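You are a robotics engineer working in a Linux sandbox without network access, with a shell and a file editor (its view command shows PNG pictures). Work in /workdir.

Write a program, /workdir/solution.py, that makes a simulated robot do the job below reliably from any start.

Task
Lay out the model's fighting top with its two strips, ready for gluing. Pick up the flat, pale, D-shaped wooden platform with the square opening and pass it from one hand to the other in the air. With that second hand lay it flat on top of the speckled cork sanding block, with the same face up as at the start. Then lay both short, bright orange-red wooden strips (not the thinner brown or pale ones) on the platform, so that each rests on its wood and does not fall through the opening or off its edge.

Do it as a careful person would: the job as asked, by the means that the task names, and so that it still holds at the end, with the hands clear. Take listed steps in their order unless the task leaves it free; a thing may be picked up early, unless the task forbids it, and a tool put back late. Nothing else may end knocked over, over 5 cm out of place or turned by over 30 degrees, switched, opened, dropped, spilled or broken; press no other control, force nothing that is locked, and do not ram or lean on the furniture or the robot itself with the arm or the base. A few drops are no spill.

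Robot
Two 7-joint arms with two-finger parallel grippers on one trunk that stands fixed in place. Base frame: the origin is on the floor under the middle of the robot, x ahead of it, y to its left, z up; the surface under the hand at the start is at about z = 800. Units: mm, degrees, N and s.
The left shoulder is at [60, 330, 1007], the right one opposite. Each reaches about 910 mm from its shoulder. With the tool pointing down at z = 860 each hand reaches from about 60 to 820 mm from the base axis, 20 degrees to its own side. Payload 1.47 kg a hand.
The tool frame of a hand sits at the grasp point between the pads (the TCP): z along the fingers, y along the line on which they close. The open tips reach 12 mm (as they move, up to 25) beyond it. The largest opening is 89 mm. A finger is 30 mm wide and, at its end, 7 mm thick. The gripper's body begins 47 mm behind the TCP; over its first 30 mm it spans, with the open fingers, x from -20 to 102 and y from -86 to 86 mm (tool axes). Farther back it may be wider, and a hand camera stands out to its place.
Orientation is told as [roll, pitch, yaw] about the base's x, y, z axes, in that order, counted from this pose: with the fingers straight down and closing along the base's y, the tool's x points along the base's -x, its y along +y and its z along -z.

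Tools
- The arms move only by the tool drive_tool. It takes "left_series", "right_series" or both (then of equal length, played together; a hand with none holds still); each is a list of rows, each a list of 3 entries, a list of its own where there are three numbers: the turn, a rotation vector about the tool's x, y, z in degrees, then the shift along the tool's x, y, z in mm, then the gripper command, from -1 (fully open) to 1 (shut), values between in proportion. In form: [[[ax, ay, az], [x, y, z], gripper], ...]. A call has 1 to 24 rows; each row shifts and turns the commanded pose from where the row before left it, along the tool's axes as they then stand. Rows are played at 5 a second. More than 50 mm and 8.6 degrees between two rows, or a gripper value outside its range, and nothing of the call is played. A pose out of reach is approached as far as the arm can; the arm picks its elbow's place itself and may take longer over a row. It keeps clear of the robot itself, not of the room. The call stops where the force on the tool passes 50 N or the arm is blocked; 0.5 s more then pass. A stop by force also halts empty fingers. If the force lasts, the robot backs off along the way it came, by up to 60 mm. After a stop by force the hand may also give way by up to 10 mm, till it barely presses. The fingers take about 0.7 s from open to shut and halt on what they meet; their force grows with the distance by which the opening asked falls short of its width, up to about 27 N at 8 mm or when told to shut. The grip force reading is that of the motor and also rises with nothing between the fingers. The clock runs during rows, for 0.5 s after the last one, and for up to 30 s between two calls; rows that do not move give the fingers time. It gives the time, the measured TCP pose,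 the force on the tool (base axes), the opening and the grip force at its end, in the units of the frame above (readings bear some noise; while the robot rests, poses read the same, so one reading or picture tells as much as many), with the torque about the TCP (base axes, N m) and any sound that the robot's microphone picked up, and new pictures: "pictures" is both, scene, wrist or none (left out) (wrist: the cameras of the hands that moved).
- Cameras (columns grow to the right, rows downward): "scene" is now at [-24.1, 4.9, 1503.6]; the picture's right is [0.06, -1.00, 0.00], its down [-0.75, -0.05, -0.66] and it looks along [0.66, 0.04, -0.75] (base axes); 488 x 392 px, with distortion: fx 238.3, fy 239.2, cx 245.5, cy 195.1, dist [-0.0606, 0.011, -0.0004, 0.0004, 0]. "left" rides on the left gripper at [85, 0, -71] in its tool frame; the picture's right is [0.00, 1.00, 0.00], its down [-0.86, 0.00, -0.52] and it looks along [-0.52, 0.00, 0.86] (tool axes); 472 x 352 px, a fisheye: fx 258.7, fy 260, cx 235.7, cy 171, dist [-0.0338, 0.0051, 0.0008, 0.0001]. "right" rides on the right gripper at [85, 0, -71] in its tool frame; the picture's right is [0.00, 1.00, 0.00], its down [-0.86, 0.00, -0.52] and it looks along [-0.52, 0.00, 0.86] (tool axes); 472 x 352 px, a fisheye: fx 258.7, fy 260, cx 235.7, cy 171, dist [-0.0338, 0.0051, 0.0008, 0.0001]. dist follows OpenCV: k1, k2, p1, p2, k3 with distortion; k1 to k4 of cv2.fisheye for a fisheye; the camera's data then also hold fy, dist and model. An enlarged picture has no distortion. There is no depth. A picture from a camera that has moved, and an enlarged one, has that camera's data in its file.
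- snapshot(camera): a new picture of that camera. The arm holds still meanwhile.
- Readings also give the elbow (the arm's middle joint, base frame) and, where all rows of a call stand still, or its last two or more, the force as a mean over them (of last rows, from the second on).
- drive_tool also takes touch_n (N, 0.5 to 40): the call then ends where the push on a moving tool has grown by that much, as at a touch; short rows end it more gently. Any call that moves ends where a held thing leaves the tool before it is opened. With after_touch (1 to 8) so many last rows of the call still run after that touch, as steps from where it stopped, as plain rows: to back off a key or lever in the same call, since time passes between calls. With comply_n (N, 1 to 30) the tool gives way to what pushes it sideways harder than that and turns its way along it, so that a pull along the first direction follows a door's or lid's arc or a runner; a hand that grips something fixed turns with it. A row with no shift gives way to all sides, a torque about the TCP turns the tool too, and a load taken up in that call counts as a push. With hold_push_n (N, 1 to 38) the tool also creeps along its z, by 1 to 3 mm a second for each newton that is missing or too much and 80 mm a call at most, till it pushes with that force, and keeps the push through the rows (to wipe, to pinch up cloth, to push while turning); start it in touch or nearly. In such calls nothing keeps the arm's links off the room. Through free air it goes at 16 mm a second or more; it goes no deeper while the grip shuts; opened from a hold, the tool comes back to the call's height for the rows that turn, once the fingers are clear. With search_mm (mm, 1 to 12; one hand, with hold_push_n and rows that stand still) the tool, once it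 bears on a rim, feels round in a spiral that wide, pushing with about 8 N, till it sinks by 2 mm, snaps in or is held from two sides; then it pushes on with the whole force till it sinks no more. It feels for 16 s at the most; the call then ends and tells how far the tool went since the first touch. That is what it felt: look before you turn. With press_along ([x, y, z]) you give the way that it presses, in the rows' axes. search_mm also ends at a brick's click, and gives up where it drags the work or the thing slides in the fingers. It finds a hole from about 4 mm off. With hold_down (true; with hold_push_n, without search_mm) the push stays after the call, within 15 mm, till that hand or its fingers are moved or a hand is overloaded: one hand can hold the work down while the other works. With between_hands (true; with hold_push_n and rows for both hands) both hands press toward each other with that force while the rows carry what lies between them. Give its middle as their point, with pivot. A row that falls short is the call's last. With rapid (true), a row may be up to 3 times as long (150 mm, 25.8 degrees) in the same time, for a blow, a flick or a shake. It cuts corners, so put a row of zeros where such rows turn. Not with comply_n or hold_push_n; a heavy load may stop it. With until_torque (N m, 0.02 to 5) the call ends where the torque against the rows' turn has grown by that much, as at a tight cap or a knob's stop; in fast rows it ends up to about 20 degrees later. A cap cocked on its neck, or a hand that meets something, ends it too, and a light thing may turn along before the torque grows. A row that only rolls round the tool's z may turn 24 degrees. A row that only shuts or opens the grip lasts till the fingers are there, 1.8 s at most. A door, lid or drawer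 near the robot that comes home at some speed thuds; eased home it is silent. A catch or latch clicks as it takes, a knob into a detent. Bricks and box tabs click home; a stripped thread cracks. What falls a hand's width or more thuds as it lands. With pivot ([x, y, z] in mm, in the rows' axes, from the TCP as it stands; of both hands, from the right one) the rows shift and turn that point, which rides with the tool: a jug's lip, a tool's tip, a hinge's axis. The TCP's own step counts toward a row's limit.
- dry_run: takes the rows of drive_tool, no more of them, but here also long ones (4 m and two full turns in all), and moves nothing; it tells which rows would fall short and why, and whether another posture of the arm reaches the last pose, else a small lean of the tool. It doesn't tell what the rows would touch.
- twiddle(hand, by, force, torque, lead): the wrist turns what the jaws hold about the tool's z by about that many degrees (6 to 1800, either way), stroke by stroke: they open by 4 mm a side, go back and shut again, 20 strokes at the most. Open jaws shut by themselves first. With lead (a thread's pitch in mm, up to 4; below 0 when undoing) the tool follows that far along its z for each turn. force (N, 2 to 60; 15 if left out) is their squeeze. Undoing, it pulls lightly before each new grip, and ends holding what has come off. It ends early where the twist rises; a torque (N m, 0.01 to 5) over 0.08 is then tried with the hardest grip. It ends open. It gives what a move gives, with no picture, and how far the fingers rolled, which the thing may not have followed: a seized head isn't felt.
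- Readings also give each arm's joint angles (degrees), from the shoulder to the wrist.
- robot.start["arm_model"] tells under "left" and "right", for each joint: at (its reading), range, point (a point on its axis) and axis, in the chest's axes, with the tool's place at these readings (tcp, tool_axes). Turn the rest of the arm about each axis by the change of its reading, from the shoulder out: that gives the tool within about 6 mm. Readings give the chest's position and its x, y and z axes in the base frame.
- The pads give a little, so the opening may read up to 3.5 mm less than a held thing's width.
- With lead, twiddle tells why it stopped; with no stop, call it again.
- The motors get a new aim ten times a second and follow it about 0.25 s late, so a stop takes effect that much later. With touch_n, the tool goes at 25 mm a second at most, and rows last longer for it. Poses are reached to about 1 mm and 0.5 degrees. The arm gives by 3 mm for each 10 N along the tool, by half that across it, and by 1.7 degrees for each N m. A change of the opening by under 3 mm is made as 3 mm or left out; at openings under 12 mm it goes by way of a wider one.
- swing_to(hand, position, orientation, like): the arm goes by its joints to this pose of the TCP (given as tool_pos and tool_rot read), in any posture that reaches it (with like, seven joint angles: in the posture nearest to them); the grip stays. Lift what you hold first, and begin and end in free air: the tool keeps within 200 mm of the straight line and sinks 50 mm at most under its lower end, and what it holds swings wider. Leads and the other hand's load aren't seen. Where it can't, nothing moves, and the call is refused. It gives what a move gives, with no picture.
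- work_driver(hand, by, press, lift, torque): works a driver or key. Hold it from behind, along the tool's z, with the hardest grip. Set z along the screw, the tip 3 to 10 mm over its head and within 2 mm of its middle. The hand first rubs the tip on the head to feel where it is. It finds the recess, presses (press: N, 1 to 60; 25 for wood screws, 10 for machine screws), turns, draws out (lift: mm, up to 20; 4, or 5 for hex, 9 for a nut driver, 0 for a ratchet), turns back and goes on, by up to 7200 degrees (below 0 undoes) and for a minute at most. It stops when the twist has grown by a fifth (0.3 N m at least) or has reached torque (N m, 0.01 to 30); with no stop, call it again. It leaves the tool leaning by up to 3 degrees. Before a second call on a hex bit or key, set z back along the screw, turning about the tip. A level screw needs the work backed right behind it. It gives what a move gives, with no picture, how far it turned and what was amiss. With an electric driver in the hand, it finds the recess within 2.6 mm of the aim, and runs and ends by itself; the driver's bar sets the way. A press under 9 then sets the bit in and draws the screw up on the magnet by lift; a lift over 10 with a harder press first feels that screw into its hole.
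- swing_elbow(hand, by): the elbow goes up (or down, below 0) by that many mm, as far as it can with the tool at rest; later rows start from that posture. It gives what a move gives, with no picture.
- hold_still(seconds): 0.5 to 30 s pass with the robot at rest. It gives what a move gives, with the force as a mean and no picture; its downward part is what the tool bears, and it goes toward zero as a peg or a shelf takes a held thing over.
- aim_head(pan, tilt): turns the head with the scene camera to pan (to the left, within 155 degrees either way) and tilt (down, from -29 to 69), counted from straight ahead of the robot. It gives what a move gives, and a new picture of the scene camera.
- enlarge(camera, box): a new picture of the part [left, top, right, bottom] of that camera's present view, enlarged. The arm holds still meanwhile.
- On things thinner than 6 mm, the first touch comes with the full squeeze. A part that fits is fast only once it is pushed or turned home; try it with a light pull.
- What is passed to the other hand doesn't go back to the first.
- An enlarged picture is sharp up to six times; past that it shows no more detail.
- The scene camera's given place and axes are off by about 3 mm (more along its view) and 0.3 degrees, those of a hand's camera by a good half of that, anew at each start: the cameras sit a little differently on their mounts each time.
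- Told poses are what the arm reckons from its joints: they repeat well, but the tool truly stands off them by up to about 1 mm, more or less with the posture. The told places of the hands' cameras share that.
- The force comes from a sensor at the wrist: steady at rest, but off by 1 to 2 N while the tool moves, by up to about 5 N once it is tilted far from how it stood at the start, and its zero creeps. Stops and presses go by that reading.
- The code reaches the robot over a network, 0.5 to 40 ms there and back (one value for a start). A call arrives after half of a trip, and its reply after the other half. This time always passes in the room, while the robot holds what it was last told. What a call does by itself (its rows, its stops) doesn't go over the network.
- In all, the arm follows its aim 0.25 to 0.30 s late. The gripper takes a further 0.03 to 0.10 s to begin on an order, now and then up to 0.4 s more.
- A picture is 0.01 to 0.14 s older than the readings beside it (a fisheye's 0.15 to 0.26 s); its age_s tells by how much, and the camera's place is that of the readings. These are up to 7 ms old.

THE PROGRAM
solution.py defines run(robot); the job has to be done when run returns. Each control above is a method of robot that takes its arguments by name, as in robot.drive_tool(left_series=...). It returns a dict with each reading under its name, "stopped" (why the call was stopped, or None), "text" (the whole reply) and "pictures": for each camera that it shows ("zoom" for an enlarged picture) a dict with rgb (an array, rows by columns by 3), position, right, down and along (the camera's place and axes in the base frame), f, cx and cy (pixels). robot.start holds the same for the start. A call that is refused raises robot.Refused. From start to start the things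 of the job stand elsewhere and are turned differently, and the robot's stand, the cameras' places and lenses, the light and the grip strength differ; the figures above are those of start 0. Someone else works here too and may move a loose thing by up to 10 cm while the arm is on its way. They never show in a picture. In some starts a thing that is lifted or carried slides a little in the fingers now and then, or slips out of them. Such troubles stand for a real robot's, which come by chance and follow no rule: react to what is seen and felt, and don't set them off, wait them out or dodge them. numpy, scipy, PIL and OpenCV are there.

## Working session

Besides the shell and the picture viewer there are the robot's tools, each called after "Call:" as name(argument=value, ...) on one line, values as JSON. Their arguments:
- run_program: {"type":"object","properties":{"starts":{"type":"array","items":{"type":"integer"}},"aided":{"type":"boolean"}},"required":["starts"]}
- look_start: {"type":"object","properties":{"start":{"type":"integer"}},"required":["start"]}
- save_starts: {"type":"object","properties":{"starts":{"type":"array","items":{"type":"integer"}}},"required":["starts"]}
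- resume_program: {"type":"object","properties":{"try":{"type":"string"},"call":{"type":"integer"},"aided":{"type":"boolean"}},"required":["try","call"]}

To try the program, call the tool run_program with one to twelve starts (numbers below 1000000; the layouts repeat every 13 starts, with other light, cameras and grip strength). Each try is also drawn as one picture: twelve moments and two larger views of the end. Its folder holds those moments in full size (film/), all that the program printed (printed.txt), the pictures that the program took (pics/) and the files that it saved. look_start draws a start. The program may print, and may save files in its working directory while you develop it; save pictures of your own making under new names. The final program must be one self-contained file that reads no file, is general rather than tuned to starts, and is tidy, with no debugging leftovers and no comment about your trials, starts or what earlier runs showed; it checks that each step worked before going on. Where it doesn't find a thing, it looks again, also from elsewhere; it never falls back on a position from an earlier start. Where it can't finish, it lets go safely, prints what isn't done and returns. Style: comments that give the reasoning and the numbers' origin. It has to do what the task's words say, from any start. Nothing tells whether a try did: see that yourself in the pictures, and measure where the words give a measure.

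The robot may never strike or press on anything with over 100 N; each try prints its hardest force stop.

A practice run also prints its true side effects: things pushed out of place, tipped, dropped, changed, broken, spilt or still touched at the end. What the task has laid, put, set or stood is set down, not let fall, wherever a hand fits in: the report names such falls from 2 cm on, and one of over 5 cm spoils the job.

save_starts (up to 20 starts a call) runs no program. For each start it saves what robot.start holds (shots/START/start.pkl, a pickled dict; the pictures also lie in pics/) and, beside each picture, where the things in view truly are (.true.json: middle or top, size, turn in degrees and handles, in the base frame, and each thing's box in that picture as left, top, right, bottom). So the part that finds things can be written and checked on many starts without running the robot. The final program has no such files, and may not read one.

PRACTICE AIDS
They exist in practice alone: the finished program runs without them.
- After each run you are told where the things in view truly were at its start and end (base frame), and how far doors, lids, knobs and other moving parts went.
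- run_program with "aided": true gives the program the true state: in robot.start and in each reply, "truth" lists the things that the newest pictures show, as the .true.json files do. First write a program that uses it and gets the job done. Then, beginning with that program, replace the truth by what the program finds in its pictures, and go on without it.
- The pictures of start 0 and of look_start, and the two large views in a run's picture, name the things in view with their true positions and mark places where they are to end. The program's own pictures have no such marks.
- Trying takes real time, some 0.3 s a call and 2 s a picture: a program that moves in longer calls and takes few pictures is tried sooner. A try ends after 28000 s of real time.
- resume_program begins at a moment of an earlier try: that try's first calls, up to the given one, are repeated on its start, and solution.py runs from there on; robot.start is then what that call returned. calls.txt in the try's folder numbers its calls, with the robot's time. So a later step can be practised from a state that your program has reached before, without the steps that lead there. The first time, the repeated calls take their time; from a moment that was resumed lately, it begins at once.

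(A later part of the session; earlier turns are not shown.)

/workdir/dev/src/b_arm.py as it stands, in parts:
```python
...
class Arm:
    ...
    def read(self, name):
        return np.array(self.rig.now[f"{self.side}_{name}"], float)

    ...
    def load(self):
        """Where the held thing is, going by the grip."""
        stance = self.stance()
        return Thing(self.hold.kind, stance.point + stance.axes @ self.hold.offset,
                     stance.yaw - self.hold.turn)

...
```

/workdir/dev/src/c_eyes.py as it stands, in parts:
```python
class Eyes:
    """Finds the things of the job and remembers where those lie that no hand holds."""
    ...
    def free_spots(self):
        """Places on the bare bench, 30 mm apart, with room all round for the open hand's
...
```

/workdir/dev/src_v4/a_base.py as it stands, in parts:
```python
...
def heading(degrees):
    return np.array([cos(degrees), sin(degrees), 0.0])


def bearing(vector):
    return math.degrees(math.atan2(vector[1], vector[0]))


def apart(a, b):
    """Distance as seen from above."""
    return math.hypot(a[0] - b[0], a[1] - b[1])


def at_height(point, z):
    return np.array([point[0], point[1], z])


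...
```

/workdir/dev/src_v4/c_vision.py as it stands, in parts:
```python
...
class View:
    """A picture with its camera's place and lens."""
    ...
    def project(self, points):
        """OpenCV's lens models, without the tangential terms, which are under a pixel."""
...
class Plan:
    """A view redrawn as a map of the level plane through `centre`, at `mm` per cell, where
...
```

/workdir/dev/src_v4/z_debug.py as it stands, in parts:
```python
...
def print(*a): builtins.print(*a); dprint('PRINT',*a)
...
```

```bash
cd /workdir; cat dev/src/b_arm.py; cat dev/src/z_debug.py | head -80
```

```text
# ---------------------------------------------------------------------------- moving

class Rig:
    """The robot, with its latest readings."""

    def __init__(self, robot):
        self.robot = robot
        self.now = dict(robot.start)

    def call(self, name, **arguments):
        try:
            reply = getattr(self.robot, name)(**arguments)
        except self.robot.Refused as refusal:
            raise Trouble(f"{name} was refused: {refusal}") from refusal
        self.now.update(reply)
        return reply


class Arm:
    """One arm: where it can go, how it gets there and what it holds."""

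    TRAVEL = BENCH + 95  # Keeps the fingertips some 30 mm over the block and what lies on it.
    STEP, TURN = 42.0, 7.5  # A row may have 50 mm and 8.6 degrees.
    ASIDE = 70.0  # Parked this far round, a hand is out of the head's view and the other's way.

    def __init__(self, rig, side):
        self.rig, self.side = rig, side
        self.outward = 1 if side == "left" else -1
        self.shoulder = np.array(rig.now["chest position"]) + [60, 330 * self.outward, 0]  # Data sheet.
        self.facing = rig.now["head pan, tilt"][0]  # The head starts out looking at the work.
        self.asked = WIDE_OPEN  # The opening that the fingers are told.
        self.hold = None  # The Grip on what it holds.
        self.failed = []  # Stances that didn't work out.

    def read(self, name):
        return np.array(self.rig.now[f"{self.side}_{name}"], float)

    def pose(self):
        turned = Rotation.from_euler("xyz", self.read("tool_rot"), degrees=True)
        return self.read("tool_pos"), turned.as_matrix() @ np.diag([-1.0, 1.0, -1.0])

    def stance(self):
        """The present pose. Its yaw is counted from the line out of the shoulder, so that
        turning from one yaw to another never winds the wrist through its stop."""
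        point, axes = self.pose()
        radial = bearing(point - self.shoulder)
        yaw = radial + wrap(bearing(axes[:, 1]) + 90 - radial)
        return Stance(point, yaw, math.degrees(math.atan2(axes[2, 0], -axes[2, 2])))

    def load(self):
        """Where the held thing is, going by the grip."""
        stance = self.stance()
        return Thing(self.hold.kind, stance.point + stance.axes @ self.hold.offset,
                     stance.yaw - self.hold.turn)

    def parts(self):
        """Corner points of what hides things from the hand's own camera: the data sheet's
        fingers and body with a few mm to spare, and the knuckles as that camera shows them."""
        (point, axes), opening = self.pose(), float(self.read("width"))
        pad = corners((-17, 17), (-1, 11), (-70, 2))
        knuckle = np.vstack([corners((-10, 10), (0, 16), (-36,)), corners((-10, 10), (0, 32), (-62,))])
        fingers = [(part + [0, opening / 2, toe(opening)[2]]) * [1, side, 1]
                   for part in (pad, knuckle) for side in (1, -1)]
        return [point + part @ axes.T for part in fingers + [corners((-20, 40), (-86, 86), (-47,))]]

    def twist(self, stance):
        """How far the hand is turned from pointing straight away from its shoulder."""
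        return wrap(stance.yaw - bearing(stance.point - self.shoulder))

    def stretch(self, stance):
        """From shoulder to wrist. In the arm model the wrist lies 247 mm behind the TCP and
        76 mm off its axis, on whichever side the last joint turns it."""
        x, y, z = stance.axes.T @ (self.shoulder - stance.point)
        return math.hypot(math.hypot(x, y) - 76, z + 247)

    def strain(self, stance):
        """A cost for ranking stances: under 1 is easy, about 5 is near a joint's limit.
        Upper arm and forearm measure 649 mm together; beyond 560 the elbow is within 60
        degrees of straight, under 235 within 40 of folded. Stances like one that has failed
        count as near a limit too, so that a repeat goes another way."""
        stretch = self.stretch(stance)
        if stretch > 644:
            return math.inf
        doubt = sum(4 + 4 * (abs(stance.lean - old.lean) < 5) for old in self.failed
                    if apart(stance.point, old.point) < 70 and abs(wrap(stance.yaw - old.yaw)) < 20)
        return ((max(0, stretch - 560) / 40) ** 2 + (max(0, 235 - stretch) / 40) ** 2
                + (max(0, abs(self.twist(stance)) - 60) / 30) ** 2 + stretch / 1000 + doubt)

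    def around(self, direction, radius, z):
        return at_height(self.shoulder + radius * heading(direction), z)

    def within(self, stance, least, most):
        """The stance, moved toward or away from the shoulder to lie between two radii."""
        radius = np.clip(apart(stance.point, self.shoulder), least, most)
        point = self.around(bearing(stance.point - self.shoulder), radius, stance.point[2])
        return replace(stance, point=point)

    def poses(self, stances, step, turn):
        """Straight lines from here through the stances, cut into steps."""
        here, poses = self.stance(), []
        for there in stances:
            yaw = bearing(there.point - self.shoulder) + self.twist(there)
            count = math.ceil(max(np.linalg.norm(there.point - here.point) / step,
                                  math.hypot(yaw - here.yaw, there.lean - here.lean) / turn, 1))
            for part in np.arange(1, count + 1) / count:
                poses.append(Stance(here.point + part * (there.point - here.point),
                                    here.yaw + part * (yaw - here.yaw),
                                    here.lean + part * (there.lean - here.lean)))
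            here = poses[-1]
        return poses

    def rows(self, poses):
        (point, axes), rows = self.pose(), []
        for pose in poses:
            rows.append([turn_between(axes, pose.axes).tolist(),
                         (axes.T @ (pose.point - point)).tolist(), self.command()])
            point, axes = pose.point, pose.axes
        return rows

    def command(self):
        return 1 - 2 * self.asked / WIDE_OPEN

    def play(self, rows, rest=2, **options):
        """Returns why the rows were stopped, if they were. Two rows of rest outlast the
        arm's lag of 0.3 s and the age of a hand's picture."""
        rows = rows + [[[0, 0, 0], [0, 0, 0], self.command()]] * rest
        return self.rig.call("drive_tool", **{f"{self.side}_series": rows}, **options)["stopped"]

    def can(self, stances):
        """Whether the arm can go through the stances from where it is."""
        # With the wrist closer than 200 mm to the shoulder, the elbow would whip round.
        closest = min(map(self.stretch, self.poses(stances, self.STEP, self.TURN)))
        if closest < min(200, *map(self.stretch, (self.stance(), *stances))) - 10:
            return False
        for coarser in (1, 1.5, 2, 3, 4, 6):  # A dry run takes only 24 rows, but long ones.
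            poses = self.poses(stances, self.STEP * coarser, self.TURN * coarser)
            if len(poses) <= 24:
                reply = self.rig.call("dry_run", **{f"{self.side}_series": self.rows(poses)})
                return "every row is in reach" in reply["text"]
        return False

    def follow(self, stances, step=STEP, again=True, **options):
        """Drive through the stances, and check that the hand arrives and keeps its load."""
        poses = self.poses(stances, step, self.TURN)
        for first in range(0, len(poses), 22):  # 24 rows a call, with those of rest.
            part = poses[first:first + 22]
            stopped = self.play(self.rows(part), **options)
            if stopped and "left the tool" in stopped and not self.hold:
                return self.follow(stances, step, **options)  # That was let go on purpose.
            self.check_hold()
            # Rows are relative, so the half degree by which a pose is missed adds 1 % of the way.
            point, axes = self.pose()
            arrived = (np.linalg.norm(point - part[-1].point) < 4 + 0.01 * step * len(part)
                       and np.linalg.norm(turn_between(axes, part[-1].axes)) < 1)
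            if not (arrived or stopped) and again:  # A fast joint may just be lagging.
                return self.follow(poses[first + len(part) - 1:], step, again=False, **options)
            if stopped or not arrived:
                self.failed.append(stances[-1])
                raise Trouble(f"the {self.side} hand didn't arrive ({stopped or 'out of reach'})")

    def check_hold(self):
        """Grips ask for about 5 mm less than the thing's width; only empty fingers get there."""
        if self.hold and self.read("width") < self.asked + 1.5:
            kind, self.hold = self.hold.kind, None
            raise Trouble(f"the {kind} left the {self.side} hand")

    def routes(self, goal):
        """Ways to the goal at travel height, the most direct first."""
        here = self.stance()
        if apart(here.point, goal.point) < 20 and abs(wrap(goal.yaw - here.yaw)) < 15:
            yield [goal]
        start, end = (replace(s, point=at_height(s.point, max(s.point[2], self.TRAVEL)))
                      for s in (here, goal))
        # Tall machines stand behind the work, so the last quarter of the reach is entered
        # only straight from the shoulder, with all turning done.
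        tail = [self.within(end, 0, 650), end, goal]
        if not self.hold and apart(here.point, self.shoulder) < 450 < apart(goal.point, self.shoulder):
            # In the arm model the upper arm stands upright with the hand about 550 mm out. It
            # tips on through there only if the hand goes straight away from the shoulder;
            # otherwise the first joint spins round toward its stop.
            first, last = (bearing(s.point - self.shoulder) for s in (here, goal))
            arc = [Stance(self.around(way, 400, start.point[2]), way, 20) for way in ((first + last) / 2, last)]
            yield [start, *arc, Stance(self.around(last, 580, BENCH + 150), last, 20), *tail]
        yield [start, *tail]
        # The wrist turns most freely at half the arm's reach, and leaning puts it further back.
        middle = (start.point + end.point) / 2
        radius = np.clip(apart(middle, self.shoulder), 380, 460) + 150 * sin(goal.lean)
        easy = self.around(bearing(middle - self.shoulder), radius, middle[2])
        yield [start, replace(start, point=easy), replace(end, point=easy), *tail]
        # Round the shoulder instead of under it.
        wide = [self.within(s, 330 + 100 * sin(s.lean), 650) for s in (start, end)]
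        yaw = bearing(easy - self.shoulder) + (self.twist(start) + self.twist(end)) / 2
        yield [start, wide[0], Stance(easy, yaw, (start.lean + end.lean) / 2), wide[1], *tail]
        if not self.hold:  # Upright and higher up, the last joint alone does the turning.
            easy = at_height(easy, max(easy[2], BENCH + 200))
            yield [start, Stance(easy, start.yaw, 0), Stance(easy, end.yaw, 0), *tail]

    def route(self, goal, *then):
        """A way to the goal from which the arm can go on through `then`, or None."""
        for route in self.routes(goal):
            if self.can(route + list(then)):
                return route
        self.failed.append(goal)
        return None

    def travel(self, route):
        """The route's last stretch goes slowly and ends at a touch. 15 N is three times the
        worst error of the force reading."""
        if route is None:
            raise Trouble(f"the {self.side} hand finds no way")
        self.follow(route[:-2])
        self.follow(route[-2:], touch_n=15)

    def set_jaws(self, opening):
        if opening != self.asked:
            self.asked = opening
            self.play([], rest=1)  # Such a row lasts till the fingers are there.

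    def swing(self, goal):
        """Go by the joints, which also undoes an awkward posture."""
        here = self.stance()
        if here.point[2] < BENCH + 170:  # A swing may sink by 50 mm and stray: first up and back.
            radius = np.clip(apart(here.point, self.shoulder) - 60, 300, 640)
            clear = self.around(bearing(here.point - self.shoulder), radius, BENCH + 190)
            with suppress(Trouble):
                self.follow([here.shifted(UP * max(40, self.TRAVEL - here.point[2])),
                             replace(here, point=clear)])
            if self.pose()[0][2] < self.TRAVEL - 15:
                raise Trouble(f"the {self.side} hand doesn't get clear of the bench")
        # The elbow up, the arm in one upright plane and the wrist in the middle of its range.
        radial = bearing(goal.point - self.shoulder)
        like = [-self.outward * radial, -45, 0, 135, 0, 65, self.outward * self.twist(goal)]
        angles = Rotation.from_matrix(goal.axes @ np.diag([-1, 1, -1])).as_euler("xyz", degrees=True)
        stopped = self.rig.call("swing_to", hand=self.side, position=goal.point.tolist(),
                                orientation=angles.tolist(), like=like)["stopped"]
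        if stopped:
            raise Trouble(f"the {self.side} hand didn't arrive ({stopped})")

    def park(self, direction=ASIDE, radius=400.0):
        """To an easy posture at about the height where the hands start, which is free air."""
        direction = self.facing + self.outward * direction
        goal = Stance(self.around(direction, radius, BENCH + 290), direction, 20)
        if np.linalg.norm(self.pose()[0] - goal.point) > 10:
            try:
                self.swing(goal)
            except Trouble:
                self.travel(self.route(goal))

    def lower(self, goal, margin=6.0):
        """Down toward `goal` till something bears. Returns how far above `goal` that was.
        `margin` covers the mat's 3 mm and the errors of camera and arm. Within it the hand
        creeps at 6 mm/s, so the 0.25 s that a stop takes cost 1.5 mm, or 5 N."""
        self.play(self.rows(self.poses([goal.shifted(UP * margin)], 5, self.TURN)), touch_n=5)
        height = margin
        for _ in range(4):
            poses = self.poses([goal.shifted(-UP * margin)], 1.2, self.TURN)
            stopped = self.play(self.rows(poses[:24]), rest=0, touch_n=2)
            self.play([])
            self.check_hold()
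            before, height = height, self.pose()[0][2] - goal.point[2]
            # The force reading is off by up to 2 N in motion: an early touch has to repeat.
            if height < 1.5 or (stopped and abs(before - height) < 0.5):
                break
        return height

    def rise(self, by):
        self.follow([self.stance().shifted(UP * by)], step=20)

import builtins
_dbg=open('debug.txt','w',buffering=1)
def dprint(*a): builtins.print(*a,file=_dbg)
def print(*a): builtins.print(*a); dprint('PRINT',*a)
np.set_printoptions(precision=1,suppress=True,linewidth=200)
_call=Rig.call; _TAG=['']
def _logged(self,name,**k):
    r=_call(self,name,**k); self.n=getattr(self,'n',0)+1
    if name=='drive_tool':
        h='left' if 'left_series' in k else 'right'
        dprint(self.n,f"t{r['t']:.0f}",h[0],len(k[h+'_series']),'p',np.array(r[h+'_tool_pos']),'r',np.array(r[h+'_tool_rot']).round(),'q',np.array(r[h+'_joint angles']).astype(int),'ez',int(r[h+'_elbow'][2]),'w',r[h+'_width'],'F',np.array(r[h+'_contact_force']),('' if not r['stopped'] else 'TOUCH' if 'changed by' in r['stopped'] else r['stopped'][:110]))
    elif name=='dry_run':
        if 'every row is in reach' not in r['text']: dprint(self.n,'DRY',r['text'][:170].replace('\n',' '))
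    elif name in('snapshot','enlarge'): dprint(self.n,name,k)
    elif name=='swing_to':
        h=k['hand']; dprint(self.n,f"t{r['t']:.0f}",'SWING',h,'p',np.array(r[h+'_tool_pos']),'q',np.array(r[h+'_joint angles']).astype(int),'ez',int(r[h+'_elbow'][2]),r['stopped'])
    else: dprint(self.n,name,k,r['stopped'])
    if r.get('pictures') and 'truth' in r:
        import pickle
        with open('log.pkl','ab') as f: pickle.dump(dict(n=self.n,name=name,args=k,pic=list(r['pictures'].values())[0],truth=r['truth'],now={a:b for a,b in self.now.items() if a not in('pictures','truth','text','arm_model')},tag='/'.join(_TAG[1:]),hold={a.side:(a.hold.kind,a.hold.turn,a.hold.lean,a.hold.offset) for a in _ARMS if a.hold}),f)
    return r
Rig.call=_logged
def _trace(cls,name):
    f=getattr(cls,name)
    def g(self,*a,**k):
        dprint('>>',name,*[x.side if isinstance(x,Arm) else (x.kind,x.point,round(x.yaw,1)) if isinstance(x,Thing) else '' if callable(x) or isinstance(x,(list,View)) or hasattr(x,'__next__') else (x.purpose,x.turn,x.lean) if isinstance(x,Grip) else x for x in a])
        _TAG.append(name)
        try: r=f(self,*a,**k)
        finally: _TAG.pop()
        if name in('approach','lower'): dprint('<<',name,r if name=='lower' else (r[0].side,(r[1].purpose,r[1].turn,r[1].lean) if isinstance(r[1],Grip) else r[1]))
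        return r
    setattr(cls,name,g)
for _n in ('size_up_block','reach_for','take','rake','put_aside','stand_aside','pass_platform','fetch_platform','lay_platform','lay_strip','set_down','approach','back_off'): _trace(Job,_n)
for _n in ('measure','measure_hold','cork_shows','search','search_tile'): _trace(Eyes,_n)
_NAMES={'platform':'fighting top','block':'sanding block','strip':'notched trestletree'}
def _err(rig,t):
    T=[x for x in rig.now.get('truth',[]) if x['name']==_NAMES[t.kind]]
    if not T: return ''
    x=min(T,key=lambda x:apart(x['centre'],t.point)); d=t.point-np.array(x['centre'])-UP*x['size'][2]/2
    return f"err {d} {wrap(t.yaw-x['yaw'],PERIOD[t.kind]):.1f} tilt {x.get('tilt')}"
_sight=Eyes.sightings
def _sightings(self,camera,view,kind,centre,radius,**k):
    r=_sight(self,camera,view,kind,centre,radius,**k)
    for t in r:
        if t.score>0.5 or radius<200: dprint('   SIGHT',camera,kind,int(radius),t.point,f'{t.yaw:.1f} s{t.score:.2f}',_err(self.rig,t))
    return r
Eyes.sightings=_sightings
_mh=Eyes.measure_hold
def _measure_hold(self,arm):
    dprint('   HOLD before',arm.hold.offset,round(arm.hold.lean,1),_err(self.rig,arm.load()))
    g=_mh(self,arm); old=arm.hold; arm.hold=g
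    dprint('   HOLD after',g.offset,round(g.lean,1),_err(self.rig,arm.load())); arm.hold=old
    return g
Eyes.measure_hold=_measure_hold
_strips=Plan.strips
def _pstrips(self):
    r=_strips(self)
    for b in getattr(self,'blobs',[]):
        if b[1]>35 and b[2]<14: dprint('      blob',b[0],f'{b[1]:.1f} x {b[2]:.1f} red {b[3]:.2f} blue {b[4]:.2f}')
    return r
Plan.strips=_pstrips
_trace(Arm,'lower')
_ARMS=[]
_ai=Arm.__init__
def _arm_init(self,*a): _ai(self,*a); _ARMS.append(self)
Arm.__init__=_arm_init

_lc=Job.laying_cost
def _laying_cost(self,arm,block):
    r=_lc(self,arm,block); dprint('   laying_cost',arm.side,round(r,1)); return r
Job.laying_cost=_laying_cost
_lower=Arm.lower
def _lower2(self,goal,**k):
    def near(): 
        T=[x for x in self.rig.now.get('truth',[]) if x['name'] in _NAMES.values()]
        return [(x['name'][:4],np.array(x['centre']),x['yaw']) for x in T if apart(x['centre'],goal.point)<130]
    dprint('   TRUE before lower',near()); r=_lower(self,goal,**k); dprint('   TRUE after lower',near()); return r
Arm.lower=_lower2
```

```bash
cd /workdir; grep -n "SIGHT scene strip" runs/045_start83/debug.txt | head -12; grep -n "SIGHT scene strip" runs/045_start81/debug.txt | head; echo; grep -n -B2 -A4 "SIGHT left platform 230" runs/045_start81/debug.txt | head -50; ls runs/045_start83/pics | head -40 | tr '\n' ' '
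```

```text
13:   SIGHT scene strip 230 [452.4 -23.8 804.5] 101.1 s1.00 err [-3.6  4.2  1. ] -0.9 tilt 0
15:   SIGHT scene strip 65 [452.6 -23.5 804.5] 101.2 s1.00 err [-3.4  4.5  1. ] -0.8 tilt 0
25:   SIGHT scene strip 230 [452.8 -23.1 804.5] 101.5 s1.00 err [-3.2  4.9  1. ] -0.5 tilt 0
27:   SIGHT scene strip 65 [452.6 -23.5 804.5] 101.2 s1.00 err [-3.4  4.5  1. ] -0.8 tilt 0
39:   SIGHT scene strip 230 [ 916.4 -214.4  804.5] -154.9 s1.00 err [ 460.4 -186.4    1. ] -76.9 tilt 0
41:   SIGHT scene strip 65 [ 916.2 -214.7  804.5] -154.7 s1.00 err [-4.8  6.3 -2. ] 1.3 tilt 0
282:   SIGHT scene strip 230 [452.9 -23.7 804.5] 101.5 s1.00 err [-3.1  4.3  1. ] -0.5 tilt 0
284:   SIGHT scene strip 65 [453.1 -23.6 804.5] 101.2 s1.00 err [-2.9  4.4  1. ] -0.8 tilt 0
294:   SIGHT scene strip 230 [452.8 -23.  804.5] 101.4 s1.00 err [-3.2  5.   1. ] -0.6 tilt 0
296:   SIGHT scene strip 65 [453.1 -23.6 804.5] 101.2 s1.00 err [-2.9  4.4  1. ] -0.8 tilt 0
301:   SIGHT scene strip 230 [ 918.2 -215.1  804.5] -154.6 s1.00 err [-2.8  5.9 -2. ] 1.4 tilt 0
303:   SIGHT scene strip 65 [ 918.2 -215.7  804.5] -154.6 s1.00 err [-2.8  5.3 -2. ] 1.4 tilt 0
19:   SIGHT scene strip 230 [422.  229.7 804.5] 79.3 s1.00 err [-1.   2.7  1. ] -0.7 tilt 0
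21:   SIGHT scene strip 65 [422.3 229.1 804.5] 79.1 s1.00 err [-0.7  2.1  1. ] -0.9 tilt 0
31:   SIGHT scene strip 230 [422.5 230.4 804.5] 79.6 s1.00 err [-0.5  3.4  1. ] -0.4 tilt 0
33:   SIGHT scene strip 65 [422.3 229.2 804.5] 79.1 s1.00 err [-0.7  2.2  1. ] -0.9 tilt 0
38:   SIGHT scene strip 230 [ 775.2 -161.4  804.5] 66.4 s1.00 err [ 0.2  4.6 -2. ] 1.4 tilt 0
40:   SIGHT scene strip 65 [ 775.  -161.9  804.5] 66.9 s1.00 err [ 0.   4.1 -2. ] 1.9 tilt 0
48:   SIGHT scene strip 230 [422.  229.5 804.5] 79.1 s1.00 err [-1.   2.5  1. ] -0.9 tilt 0
49:   SIGHT scene strip 230 [817.2 543.9 804.5] 91.6 s1.00 err [394.2 316.9   1. ] 11.6 tilt 0
51:   SIGHT scene strip 65 [422.3 229.2 804.5] 79.1 s1.00 err [-0.7  2.2  1. ] -0.9 tilt 0
73:   SIGHT scene strip 230 [422.1 229.7 804.5] 79.2 s1.00 err [-0.9  2.7  1. ] -0.8 tilt 0

111-47 snapshot {'camera': 'left'}
112-48 enlarge {'camera': 'left', 'box': [382, 56, 472, 259]}
113:   SIGHT left platform 230 [783.   93.8 804.5] 273.8 s0.77 err [ 2.  -3.2 -2. ] -0.2 tilt 0
114-   SIGHT left platform 80 [718.5 137.  804.5] 341.8 s0.22 err [-62.5  40.   -2. ] 67.8 tilt 0
115-   SIGHT left platform 80 [721.7 141.9 804.5] 80.9 s0.19 err [-59.3  44.9  -2. ] 166.9 tilt 0
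116-   SIGHT left platform 80 [701.4 166.  833. ] 169.7 s0.27 err [-79.6  69.   26.5] -104.3 tilt 0
117-   SIGHT left platform 80 [718.4 207.6 833. ] 258.8 s0.22 err [-62.6 110.6  26.5] -15.2 tilt 0
--
135-   SIGHT left strip 65 [422.7 231.2 804.5] 79.8 s1.00 err [-0.3  4.2  1. ] -0.2 tilt 0
136-56 enlarge {'camera': 'left', 'box': [419, 0, 472, 133]}
137:   SIGHT left platform 230 [782.2  98.1 804.5] 274.3 s0.73 err [ 1.2  1.1 -2. ] 0.3 tilt 0
138-   SIGHT left platform 80 [722.8 136.7 804.5] 168.9 s0.24 err [-58.2  39.7  -2. ] -105.1 tilt 0
139-   SIGHT left platform 80 [731.1 178.9 804.5] 263.5 s0.18 err [-49.9  81.9  -2. ] -10.5 tilt 0
140-   SIGHT left platform 80 [701.6 166.1 833. ] 170.8 s0.27 err [-79.4  69.1  26.5] -103.2 tilt 0
141-   SIGHT left platform 80 [718.  208.1 833. ] 259.1 s0.21 err [-63.  111.1  26.5] -14.9 tilt 0
--
158-67 snapshot {'camera': 'left'}
159-68 enlarge {'camera': 'left', 'box': [163, 0, 418, 167]}
160:   SIGHT left platform 230 [783.9  96.4 804.5] 274.0 s0.77 err [ 2.9 -0.6 -2. ] 0.0 tilt 0
161-   SIGHT left platform 80 [696.8  24.6 804.5] -1.9 s0.00 err [-84.2 -72.4  -2. ] 84.1 tilt 0
162-   SIGHT left platform 80 [718.   24.6 804.5] -1.9 s0.00 err [-63.  -72.4  -2. ] 84.1 tilt 0
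163-   SIGHT left platform 80 [676.7  35.5 833. ] -1.9 s0.00 err [-104.3  -61.5   26.5] 84.1 tilt 0
164-   SIGHT left platform 80 [697.9  35.5 833. ] -1.9 s0.00 err [-83.1 -61.5  26.5] 84.1 tilt 0
000_left.json 000_left.png 000_right.json 000_right.png 000_scene.json 000_scene.png 004_scene.json 004_scene.png 005_zoom.json 005_zoom.png 006_zoom.json 006_zoom.png 007_zoom.json 007_zoom.png 008_zoom.json 008_zoom.png 009_zoom.json 009_zoom.png 010_zoom.json 010_zoom.png 012_zoom.json 012_zoom.png 013_zoom.json 013_zoom.png 014_zoom.json 014_zoom.png 015_zoom.json 015_zoom.png 016_zoom.json 016_zoom.png 018_zoom.json 018_zoom.png 019_zoom.json 019_zoom.png 020_zoom.json 020_zoom.png 022_zoom.json 022_zoom.png 023_zoom.json 023_zoom.png 
```

```bash
cd /workdir; cat > dev/wall.py <<'E'
import sys,json,glob,numpy as np,cv2,importlib.util,os
from PIL import Image
os.chdir('/tmp')
src=''.join(open('/workdir/dev/src/'+f).read() for f in ('a_base.py','b_arm.py','c_vision.py','c_eyes.py','d_job.py'))
import types; m=types.ModuleType('m'); sys.modules['m']=m; exec(src,m.__dict__)
for s in (100,103,74,90):
    d=f'/workdir/runs/045_start{s}/pics/'
    f=sorted(glob.glob(d+'*_scene.png'))[1]
    p=json.load(open(f[:-3]+'json')); p['rgb']=np.array(Image.open(f).convert('RGB'))
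    v=m.View(p); pan=m.bearing(np.array(p['along']))
    e=m.Eyes.__new__(m.Eyes); e.known=[]; e.bench=m.Plan(v,m.at_height(500*m.heading(pan),800),600,3)
    S=np.array(e.free_spots()); px=v.project(S)
    wall=px[:,1]<135 if s!=100 else px[:,1]<90
    dist=np.array([m.apart(x,(60,330)) for x in S])
    print(s,f[-14:],round(pan),'wall spots',wall.sum(),'nearest to left shoulder',dist[wall].min().round() if wall.any() else None,'ahead',(S[wall]@m.heading(pan)).min().round() if wall.any() else None)
E
python dev/wall.py
```

```text
100 /005_scene.png 34 wall spots 19 nearest to left shoulder 979.0 ahead 1207.0
103 /005_scene.png 35 wall spots 20 nearest to left shoulder 967.0 ahead 1203.0
74 /005_scene.png 51 wall spots 2 nearest to left shoulder 942.0 ahead 1231.0
90 /005_scene.png 47 wall spots 9 nearest to left shoulder 953.0 ahead 1195.0
```

```bash
cd /workdir; cat dev/src/z_ghost.py; cat dev/build.sh; sh dev/build.sh "z_debug.py z_ghost.py"; python -c "import ast;ast.parse(open('solution.py').read())"
```

```text
_real_follow=Arm.follow
def _gfollow(self,stances,step=Arm.STEP,again=True,**o):
    if not stances: return
    stances=[s if s.point[2]>=BENCH+74 else replace(s,point=at_height(s.point,BENCH+74)) for s in stances]
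    here=self.stance()
    if len(stances)==1 and np.linalg.norm(stances[0].point-here.point)<3 and abs(wrap(stances[0].yaw-here.yaw))<2: return
    return _real_follow(self,stances,Arm.STEP,again,**({'touch_n':15} if o.get('touch_n')==15 else {}))
Arm.follow=_gfollow
Arm.lower=lambda self,goal,margin=6: 0.0
Arm.check_hold=lambda self: None
def _sj(self,o): self.asked=o
Arm.set_jaws=_sj
Arm.command=lambda self: 0.0
Grip.fits=lambda self,r: True
Eyes.measure=lambda self,arm,thing,*b: thing
Eyes.measure_hold=lambda self,arm: arm.hold
Eyes.cork_shows=lambda self,arm: True
_COUNTS={}
for _n in ('put_aside','rake'):
    def _mk(n,f):
        def g(self,*a): _COUNTS[n]=_COUNTS.get(n,0)+1; return f(self,*a)
        return g
    setattr(Job,_n,_mk(_n,getattr(Job,_n)))
class _Keep(Eyes):
    def __setattr__(self,k,v):
        if not(k=='known' and v==[]): object.__setattr__(self,k,v)
def run(robot):
    job=Job(robot); rig=job.rig; dprint('SEED',int(np.asarray(robot.start['pictures']['scene']['rgb']).sum())%100000)
    seed=int(np.asarray(robot.start['pictures']['scene']['rgb']).sum())%100000+SEED
    for a in job.arms: a.park()
    e=job.eyes; e.turn_head(0); e.bench=Plan(e.snapshot('scene'),at_height(500*heading(e.pan),BENCH),600,3); e.__class__=_Keep
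    PX=[t for t in robot.start['truth'] if t['name']=='fighting top'][0]['centre'][0] if abs(e.pan)<20 else 781
    rot=45*round(e.pan/45); B=Thing('block',np.zeros(3),rot); res=[]
    for k in range(JOBS):
        r=np.random.default_rng([seed,k]); m=-1 if rot and r.random()<0.3 else 1; dx=(round((PX-781)/50)*50 if not rot else r.choice([-50,0,0]))
        def T(kind,x,y,z,yaw=None):
            p=np.array([r.uniform(*x)+dx,m*r.uniform(*y),z])
            if r.random()<0.1: p=p+r.uniform(40,100)*heading(r.uniform(0,360)); p[0]=np.clip(p[0],390+dx,925+dx); p[1]=max(p[1],-235) if m>0 else p[1]
            return Thing(kind,B.axes@p,rot+(r.uniform(0,360) if yaw is None else m*yaw))
        while True:
            K=[T('platform',(781,781),(97,147),804.5,-86) if r.random()<0.6 else T('platform',(660,800),(0,180),804.5),T('block',(430,570),(-170,110),830),T('strip',(400,600),(-60,410),804.5),T('strip',(700,925),(-230,-100),804.5)]
            if all(apart(a.point,b.point)>105 for a,b in itertools.combinations(K,2)) and all(min(apart(t.point,a.shoulder) for a in job.arms)<(872 if t.kind=='strip' else 830) for t in K): break
        e.known=K; job.taker=job.block=None; job.passed=job.laid=False; _COUNTS.clear(); t0=rig.now['t']; n0=rig.n
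        for a in job.arms: a.hold=None; a.failed=[]
        desc=' '.join(f"{t.kind[0]}({t.point[0]:.0f},{t.point[1]:.0f},{t.yaw%360:.0f})" for t in K)
        dprint('GHOST',k,desc); troubles=[]
        global print
        print=lambda s:(troubles.append(s),dprint('PRINT',s))
        try: job.do(); ok='ok'
        except Unfinished as u: ok='FAIL '+job.due
        dprint('RESULT',k,ok,desc,dict(_COUNTS),len(troubles),f"{rig.now['t']-t0:.0f}s",n0,set(t[14:60] for t in troubles)); res.append((ok[:2],len(troubles)))
        for a in job.arms: a.hold=None
        for a in job.arms:
            with suppress(Trouble): a.park()
    builtins.print(' '.join(f'{a}{b}' for a,b in res))
SEED=0; JOBS=16
cd /workdir/dev/src; cat a_base.py b_arm.py c_vision.py c_eyes.py d_job.py $1 > /workdir/solution.py; python3 -m py_compile /workdir/solution.py && wc -l /workdir/solution.py
1498 /workdir/solution.py
```

Call:
run_program(starts=[9,12,22,25], aided=true)

```text
start 9: the program ran to its end; ended at 1940 s after 1043 calls; force stops 0; side effects: none; picture: runs/046_start9/film.png
truly, at the start (base frame, mm): fighting top middle [483.0, 621.0, 805.0], turned -41.0 degrees; sanding block middle [374.0, 303.0, 815.0], turned 90.0 degrees; notched trestletree middle [786.0, 495.0, 805.0], turned -158.0 degrees; notched trestletree middle [123.0, 467.0, 802.0], turned 171.0 degrees; marker cap middle [338.0, 730.0, 807.0], turned -159.0 degrees; steel rule middle [346.0, 729.0, 803.0], turned -164.0 degrees; glue tube cap middle [364.0, 677.0, 810.0], turned -96.0 degrees; pin vice middle [375.0, 645.0, 810.0], turned 23.0 degrees; glue tube middle [383.0, 675.0, 807.0], turned -96.0 degrees; flat marker middle [391.0, 750.0, 807.0], turned -159.0 degrees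; lime strip middle [405.0, 734.0, 804.0], turned -164.0 degrees; pencil middle [229.0, 937.0, 804.0], turned -41.0 degrees; paper scrap middle [422.0, 703.0, 804.0], its own corners [[396.0, 693.0, 803.0], [432.0, 663.0, 803.0], [457.0, 723.0, 804.0], [421.0, 731.0, 806.0]], 100% lying open; narrow lime strip middle [430.0, 735.0, 804.0], turned -164.0 degrees; black bottle cap middle [434.0, 682.0, 807.0], turned -45.0 degrees; thread hank middle [431.0, 795.0, 804.0], turned -45.0 degrees
truly, at the end (base frame, mm): fighting top middle [483.0, 621.0, 805.0], turned -41.0 degrees; sanding block middle [374.0, 303.0, 815.0], turned 90.0 degrees; notched trestletree middle [123.0, 467.0, 802.0], turned 171.0 degrees
truly, parts that move: vice knob turns from 0 (shut) to 2160 (open) degrees: 0 at the start, 0 to 0 on the way, 0 at the end; drill switch turns from -12 (shut) to 12 (open) degrees: -12 at the start, -12 to -12 on the way, -12 at the end; drill chuck turns from 0 (shut) to 360 (open) degrees: 0 at the start, 0 to 0 on the way, 0 at the end; drill quill slides from 0 (shut) to 30 (open) mm: -0 at the start, -0 to -0 on the way, -0 at the end; drill feed lever turns from 0 (shut) to 60 (open) degrees: -0 at the start, -0 to -0 on the way, -0 at the end; sanding disc turns from 0 (shut) to 360 (open) degrees: 0 at the start, 0 to 0 on the way, 0 at the end; sander switch turns from -12 (shut) to 12 (open) degrees: -12 at the start, -12 to -12 on the way, -12 at the end; serving bobbin slides from 0 (shut) to 130 (open) mm: 0 at the start, 0 to 0 on the way, 0 at the end
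ok0 ok0 ok0 ok0 ok0 ok0 ok0 ok0 ok0 ok0 ok0 ok0 ok0 ok0 ok0 ok0

start 12: the program ran to its end; ended at 1913 s after 1143 calls; force stops 0; side effects: none; picture: runs/046_start12/film.png
truly, at the start (base frame, mm): fighting top middle [389.0, 573.0, 805.0], turned -135.0 degrees; sanding block middle [374.0, 408.0, 815.0], turned -120.0 degrees; notched trestletree middle [716.0, 500.0, 805.0], turned -105.0 degrees; notched trestletree middle [246.0, 368.0, 802.0], turned -34.0 degrees; walnut batten middle [462.0, 586.0, 804.0], turned -84.0 degrees; pin vice middle [339.0, 680.0, 810.0], turned 23.0 degrees; nail file middle [412.0, 694.0, 805.0], turned 33.0 degrees; empty zip bag middle [541.0, 585.0, 804.0], its own corners [[472.0, 622.0, 804.0], [530.0, 501.0, 804.0], [613.0, 540.0, 804.0], [556.0, 662.0, 804.0]], 100% lying open; glue tube middle [348.0, 710.0, 807.0], turned -96.0 degrees; glue tube cap middle [329.0, 712.0, 810.0], turned -96.0 degrees; black bottle cap middle [398.0, 717.0, 807.0], turned -45.0 degrees; paper scrap middle [386.0, 738.0, 804.0], its own corners [[360.0, 729.0, 803.0], [397.0, 698.0, 803.0], [421.0, 758.0, 804.0], [385.0, 767.0, 806.0]], 100% lying open; lime strip middle [370.0, 769.0, 804.0], turned -164.0 degrees; narrow lime strip middle [395.0, 770.0, 804.0], turned -164.0 degrees; marker cap middle [303.0, 765.0, 807.0], turned -159.0 degrees; steel rule middle [311.0, 765.0, 803.0], turned -164.0 degrees
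truly, at the end (base frame, mm): fighting top middle [389.0, 573.0, 805.0], turned -135.0 degrees; sanding block middle [374.0, 408.0, 815.0], turned -120.0 degrees; notched trestletree middle [716.0, 500.0, 805.0], turned -105.0 degrees; notched trestletree middle [246.0, 368.0, 802.0], turned -34.0 degrees
truly, parts that move: vice knob turns from 0 (shut) to 2160 (open) degrees: 0 at the start, 0 to 0 on the way, 0 at the end; vice jaw slides from 0 (shut) to 18 (open) mm: 0 at the start, 0 to 0 on the way, 0 at the end; drill switch turns from -12 (shut) to 12 (open) degrees: -12 at the start, -12 to -12 on the way, -12 at the end; drill chuck turns from 0 (shut) to 360 (open) degrees: 0 at the start, 0 to 0 on the way, 0 at the end; drill quill slides from 0 (shut) to 30 (open) mm: -0 at the start, -0 to -0 on the way, -0 at the end; serving bobbin slides from 0 (shut) to 130 (open) mm: 0 at the start, 0 to 0 on the way, 0 at the end; drill feed lever turns from 0 (shut) to 60 (open) degrees: -0 at the start, -0 to -0 on the way, -0 at the end; serving lay shaft turns from 0 (shut) to 360 (open) degrees: -0 at the start, -0 to -0 on the way, -0 at the end
ok0 ok0 ok0 ok0 ok0 ok0 ok0 ok0 ok0 ok1 ok0 ok0 ok0 ok0 ok0 ok0

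start 22: the program ran to its end; ended at 1927 s after 1032 calls; force stops 0; side effects: none; picture: runs/046_start22/film.png
truly, at the start (base frame, mm): fighting top middle [483.0, 621.0, 805.0], turned -41.0 degrees; sanding block middle [374.0, 303.0, 815.0], turned 90.0 degrees; notched trestletree middle [786.0, 495.0, 805.0], turned -158.0 degrees; notched trestletree middle [123.0, 467.0, 802.0], turned 171.0 degrees; pin vice middle [375.0, 645.0, 810.0], turned 23.0 degrees; walnut batten middle [497.0, 551.0, 804.0], turned -84.0 degrees; glue tube cap middle [364.0, 677.0, 810.0], turned -96.0 degrees; glue tube middle [383.0, 675.0, 807.0], turned -96.0 degrees; nail file middle [447.0, 658.0, 805.0], turned 33.0 degrees; black bottle cap middle [434.0, 682.0, 807.0], turned -45.0 degrees; paper scrap middle [422.0, 703.0, 804.0], its own corners [[396.0, 693.0, 803.0], [432.0, 663.0, 803.0], [457.0, 723.0, 804.0], [421.0, 731.0, 806.0]], 100% lying open; empty zip bag middle [577.0, 549.0, 804.0], its own corners [[508.0, 587.0, 804.0], [565.0, 465.0, 804.0], [649.0, 505.0, 804.0], [591.0, 627.0, 804.0]], 100% lying open; marker cap middle [338.0, 730.0, 807.0], turned -159.0 degrees; steel rule middle [346.0, 729.0, 803.0], turned -164.0 degrees; lime strip middle [405.0, 734.0, 804.0], turned -164.0 degrees; narrow lime strip middle [430.0, 735.0, 804.0], turned -164.0 degrees
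truly, at the end (base frame, mm): fighting top middle [483.0, 621.0, 805.0], turned -41.0 degrees; sanding block middle [374.0, 303.0, 815.0], turned 90.0 degrees; notched trestletree middle [786.0, 495.0, 805.0], turned -158.0 degrees; notched trestletree middle [123.0, 467.0, 802.0], turned 171.0 degrees
truly, parts that move: vice knob turns from 0 (shut) to 2160 (open) degrees: 0 at the start, 0 to 0 on the way, 0 at the end; vice jaw slides from 0 (shut) to 18 (open) mm: 0 at the start, 0 to 0 on the way, 0 at the end; drill switch turns from -12 (shut) to 12 (open) degrees: -12 at the start, -12 to -12 on the way, -12 at the end; drill chuck turns from 0 (shut) to 360 (open) degrees: 0 at the start, 0 to 0 on the way, 0 at the end; drill quill slides from 0 (shut) to 30 (open) mm: -0 at the start, -0 to -0 on the way, -0 at the end; serving bobbin slides from 0 (shut) to 130 (open) mm: 0 at the start, 0 to 0 on the way, 0 at the end; drill feed lever turns from 0 (shut) to 60 (open) degrees: -0 at the start, -0 to -0 on the way, -0 at the end
ok1 ok0 ok0 ok0 ok1 ok0 ok0 ok0 ok1 ok0 ok0 ok0 ok1 ok0 ok0 ok0

start 25: the program ran to its end; ended at 1940 s after 1092 calls; force stops 0; side effects: none; picture: runs/046_start25/film.png
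truly, at the start (base frame, mm): fighting top middle [389.0, 573.0, 805.0], turned -135.0 degrees; sanding block middle [374.0, 408.0, 815.0], turned -120.0 degrees; notched trestletree middle [716.0, 500.0, 805.0], turned -105.0 degrees; notched trestletree middle [246.0, 368.0, 802.0], turned -34.0 degrees; walnut batten middle [462.0, 586.0, 804.0], turned -84.0 degrees; empty zip bag middle [541.0, 585.0, 804.0], its own corners [[472.0, 622.0, 804.0], [530.0, 501.0, 804.0], [613.0, 540.0, 804.0], [556.0, 662.0, 804.0]], 100% lying open; pin vice middle [339.0, 680.0, 810.0], turned 23.0 degrees; nail file middle [412.0, 694.0, 805.0], turned 33.0 degrees; black bottle cap middle [398.0, 717.0, 807.0], turned -45.0 degrees; glue tube middle [348.0, 710.0, 807.0], turned -96.0 degrees; glue tube cap middle [329.0, 712.0, 810.0], turned -96.0 degrees; paper scrap middle [386.0, 738.0, 804.0], its own corners [[360.0, 729.0, 803.0], [397.0, 698.0, 803.0], [421.0, 758.0, 804.0], [385.0, 767.0, 806.0]], 100% lying open; cutting mat middle [555.0, 697.0, 801.0], turned -45.0 degrees; crosstree middle [521.0, 746.0, 804.0], turned -5.0 degrees; narrow lime strip middle [395.0, 770.0, 804.0], turned -164.0 degrees; lime strip middle [370.0, 769.0, 804.0], turned -164.0 degrees
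truly, at the end (base frame, mm): fighting top middle [389.0, 573.0, 805.0], turned -135.0 degrees; sanding block middle [374.0, 408.0, 815.0], turned -120.0 degrees; notched trestletree middle [716.0, 500.0, 805.0], turned -105.0 degrees; notched trestletree middle [246.0, 368.0, 802.0], turned -34.0 degrees
truly, parts that move: vice knob turns from 0 (shut) to 2160 (open) degrees: 0 at the start, 0 to 0 on the way, 0 at the end; vice jaw slides from 0 (shut) to 18 (open) mm: 0 at the start, 0 to 0 on the way, 0 at the end; drill switch turns from -12 (shut) to 12 (open) degrees: -12 at the start, -12 to -12 on the way, -12 at the end; drill chuck turns from 0 (shut) to 360 (open) degrees: 0 at the start, 0 to 0 on the way, 0 at the end; drill quill slides from 0 (shut) to 30 (open) mm: -0 at the start, -0 to -0 on the way, -0 at the end; drill feed lever turns from 0 (shut) to 60 (open) degrees: -0 at the start, -0 to -0 on the way, -0 at the end; serving bobbin slides from 0 (shut) to 130 (open) mm: 0 at the start, 0 to 0 on the way, 0 at the end; serving lay shaft turns from 0 (shut) to 360 (open) degrees: -0 at the start, -0 to -0 on the way, -0 at the end
ok1 ok0 ok1 ok0 ok2 ok1 ok0 ok0 ok0 ok1 ok0 ok0 ok1 ok0 ok0 ok0
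```

```bash
cd /workdir; sh dev/build.sh z_debug.py
```

```text
1441 /workdir/solution.py
```

Call:
run_program(starts=[102,103,100,106], aided=true)

```text
start 102: the program ran to its end; ended at 208 s after 137 calls; force stops 0; side effects: none; picture: runs/047_start102/film.png
truly, at the start (base frame, mm): fighting top middle [731.0, 147.0, 805.0], turned -86.0 degrees; sanding block middle [453.0, 105.0, 815.0], turned -26.0 degrees; notched trestletree middle [743.0, -107.0, 805.0], turned -173.0 degrees; notched trestletree middle [442.0, 9.0, 802.0], turned -48.0 degrees; pin vice middle [671.0, 241.0, 810.0], turned -22.0 degrees; walnut batten middle [691.0, 87.0, 804.0], turned -129.0 degrees; glue tube middle [698.0, 256.0, 807.0], turned -141.0 degrees; marker cap middle [705.0, 327.0, 807.0], turned 156.0 degrees
truly, at the end (base frame, mm): fighting top middle [453.0, 103.0, 832.0], turned 154.0 degrees; sanding block middle [453.0, 105.0, 815.0], turned -26.0 degrees; notched trestletree middle [442.0, 81.0, 835.0], turned -24.0 degrees; notched trestletree middle [461.0, 123.0, 835.0], turned -26.0 degrees
truly, parts that move: vice knob turns from 0 (shut) to 2160 (open) degrees: 0 at the start, 0 to 0 on the way, 0 at the end; sanding disc turns from 0 (shut) to 360 (open) degrees: 0 at the start, 0 to 0 on the way, 0 at the end; drill switch turns from -12 (shut) to 12 (open) degrees: -12 at the start, -12 to -12 on the way, -12 at the end; drill quill slides from 0 (shut) to 30 (open) mm: -0 at the start, -0 to -0 on the way, -0 at the end; drill chuck turns from 0 (shut) to 360 (open) degrees: 0 at the start, 0 to 0 on the way, 0 at the end; drill feed lever turns from 0 (shut) to 60 (open) degrees: -0 at the start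, -0 to -0 on the way, -0 at the end
Done: the platform lies on the block with both strips on it.

start 103: the program ran to its end; ended at 318 s after 195 calls; force stops 0; side effects: none; picture: runs/047_start103/film.png
truly, at the start (base frame, mm): fighting top middle [389.0, 573.0, 805.0], turned -135.0 degrees; sanding block middle [374.0, 408.0, 815.0], turned -120.0 degrees; notched trestletree middle [716.0, 500.0, 805.0], turned -105.0 degrees; notched trestletree middle [246.0, 368.0, 802.0], turned -34.0 degrees; walnut batten middle [462.0, 586.0, 804.0], turned -84.0 degrees; pin vice middle [339.0, 680.0, 810.0], turned 23.0 degrees; empty zip bag middle [541.0, 585.0, 804.0], its own corners [[472.0, 622.0, 804.0], [530.0, 501.0, 804.0], [613.0, 540.0, 804.0], [556.0, 662.0, 804.0]], 100% lying open; nail file middle [412.0, 694.0, 805.0], turned 33.0 degrees; glue tube middle [348.0, 710.0, 807.0], turned -96.0 degrees; glue tube cap middle [329.0, 712.0, 810.0], turned -96.0 degrees; black bottle cap middle [398.0, 717.0, 807.0], turned -45.0 degrees; paper scrap middle [386.0, 738.0, 804.0], its own corners [[360.0, 729.0, 803.0], [397.0, 698.0, 803.0], [421.0, 758.0, 804.0], [385.0, 767.0, 806.0]], 100% lying open; cutting mat middle [555.0, 697.0, 801.0], turned -45.0 degrees; lime strip middle [370.0, 769.0, 804.0], turned -164.0 degrees; narrow lime strip middle [395.0, 770.0, 804.0], turned -164.0 degrees; marker cap middle [303.0, 765.0, 807.0], turned -159.0 degrees
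truly, at the end (base frame, mm): fighting top middle [371.0, 407.0, 832.0], turned 59.0 degrees; sanding block middle [374.0, 408.0, 815.0], turned -120.0 degrees; notched trestletree middle [393.0, 397.0, 835.0], turned -121.0 degrees; notched trestletree middle [350.0, 423.0, 835.0], turned -121.0 degrees
truly, parts that move: vice jaw slides from 0 (shut) to 18 (open) mm: 0 at the start, 0 to 0 on the way, 0 at the end; sanding disc turns from 0 (shut) to 360 (open) degrees: 0 at the start, 0 to 0 on the way, 0 at the end; drill switch turns from -12 (shut) to 12 (open) degrees: -12 at the start, -12 to -12 on the way, -12 at the end; drill chuck turns from 0 (shut) to 360 (open) degrees: 0 at the start, 0 to 0 on the way, 0 at the end; drill quill slides from 0 (shut) to 30 (open) mm: -0 at the start, -0 to -0 on the way, -0 at the end; drill feed lever turns from 0 (shut) to 60 (open) degrees: -0 at the start, -0 to -0 on the way, -0 at the end
Trying again: the left hand missed the strip.
Trying again: the strip isn't where it was.
Done: the platform lies on the block with both strips on it.

start 100: the program ran to its end; ended at 274 s after 207 calls; force stops 0; side effects: none; picture: runs/047_start100/film.png
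truly, at the start (base frame, mm): fighting top middle [483.0, 621.0, 805.0], turned -41.0 degrees; sanding block middle [374.0, 303.0, 815.0], turned 90.0 degrees; notched trestletree middle [786.0, 495.0, 805.0], turned -158.0 degrees; notched trestletree middle [123.0, 467.0, 802.0], turned 171.0 degrees; walnut batten middle [497.0, 551.0, 804.0], turned -84.0 degrees; pin vice middle [375.0, 645.0, 810.0], turned 23.0 degrees; nail file middle [447.0, 658.0, 805.0], turned 33.0 degrees; glue tube middle [383.0, 675.0, 807.0], turned -96.0 degrees; glue tube cap middle [364.0, 677.0, 810.0], turned -96.0 degrees; black bottle cap middle [434.0, 682.0, 807.0], turned -45.0 degrees; empty zip bag middle [577.0, 549.0, 804.0], its own corners [[508.0, 587.0, 804.0], [565.0, 465.0, 804.0], [649.0, 505.0, 804.0], [591.0, 627.0, 804.0]], 100% lying open; paper scrap middle [422.0, 703.0, 804.0], its own corners [[396.0, 693.0, 803.0], [432.0, 663.0, 803.0], [457.0, 723.0, 804.0], [421.0, 731.0, 806.0]], 100% lying open; lime strip middle [405.0, 734.0, 804.0], turned -164.0 degrees; marker cap middle [338.0, 730.0, 807.0], turned -159.0 degrees; narrow lime strip middle [430.0, 735.0, 804.0], turned -164.0 degrees; steel rule middle [346.0, 729.0, 803.0], turned -164.0 degrees
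truly, at the end (base frame, mm): fighting top middle [375.0, 302.0, 832.0], turned -89.0 degrees; sanding block middle [374.0, 304.0, 815.0], turned 90.0 degrees; notched trestletree middle [351.0, 300.0, 835.0], turned 91.0 degrees; notched trestletree middle [398.0, 300.0, 835.0], turned 92.0 degrees; pencil middle [229.0, 937.0, 804.0], turned -41.0 degrees
truly, parts that move: vice knob turns from 0 (shut) to 2160 (open) degrees: 0 at the start, 0 to 0 on the way, 0 at the end; vice jaw slides from 0 (shut) to 18 (open) mm: 0 at the start, 0 to 0 on the way, 0 at the end; sanding disc turns from 0 (shut) to 360 (open) degrees: 0 at the start, 0 to 0 on the way, 0 at the end; drill switch turns from -12 (shut) to 12 (open) degrees: -12 at the start, -12 to -12 on the way, -12 at the end; drill quill slides from 0 (shut) to 30 (open) mm: -0 at the start, -0 to -0 on the way, -0 at the end; drill chuck turns from 0 (shut) to 360 (open) degrees: 0 at the start, 0 to 0 on the way, 0 at the end; sander switch turns from -12 (shut) to 12 (open) degrees: -12 at the start, -12 to -12 on the way, -12 at the end
Trying again: the left hand missed the strip.
Trying again: the strip isn't where it was.
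Done: the platform lies on the block with both strips on it.

start 106: the program ran to its end; ended at 289 s after 191 calls; force stops 0; side effects: none; picture: runs/047_start106/film.png
truly, at the start (base frame, mm): fighting top middle [831.0, 97.0, 805.0], turned -86.0 degrees; sanding block middle [570.0, -103.0, 815.0], turned -10.0 degrees; notched trestletree middle [745.0, -197.0, 805.0], turned -6.0 degrees; notched trestletree middle [491.0, 46.0, 802.0], turned -115.0 degrees; pin vice middle [771.0, 191.0, 810.0], turned -22.0 degrees
truly, at the end (base frame, mm): fighting top middle [569.0, -105.0, 832.0], turned 171.0 degrees; sanding block middle [570.0, -103.0, 815.0], turned -10.0 degrees; notched trestletree middle [573.0, -83.0, 835.0], turned -10.0 degrees; notched trestletree middle [563.0, -130.0, 835.0], turned 171.0 degrees
truly, parts that move: drill switch turns from -12 (shut) to 12 (open) degrees: -12 at the start, -12 to -12 on the way, -12 at the end; drill chuck turns from 0 (shut) to 360 (open) degrees: 0 at the start, 0 to 0 on the way, 0 at the end; drill quill slides from 0 (shut) to 30 (open) mm: -0 at the start, -0 to -0 on the way, -0 at the end; drill feed lever turns from 0 (shut) to 60 (open) degrees: -0 at the start, -0 to -0 on the way, -0 at the end
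Trying again: the right hand missed the strip.
Trying again: the strip isn't where it was.
Done: the platform lies on the block with both strips on it.
```

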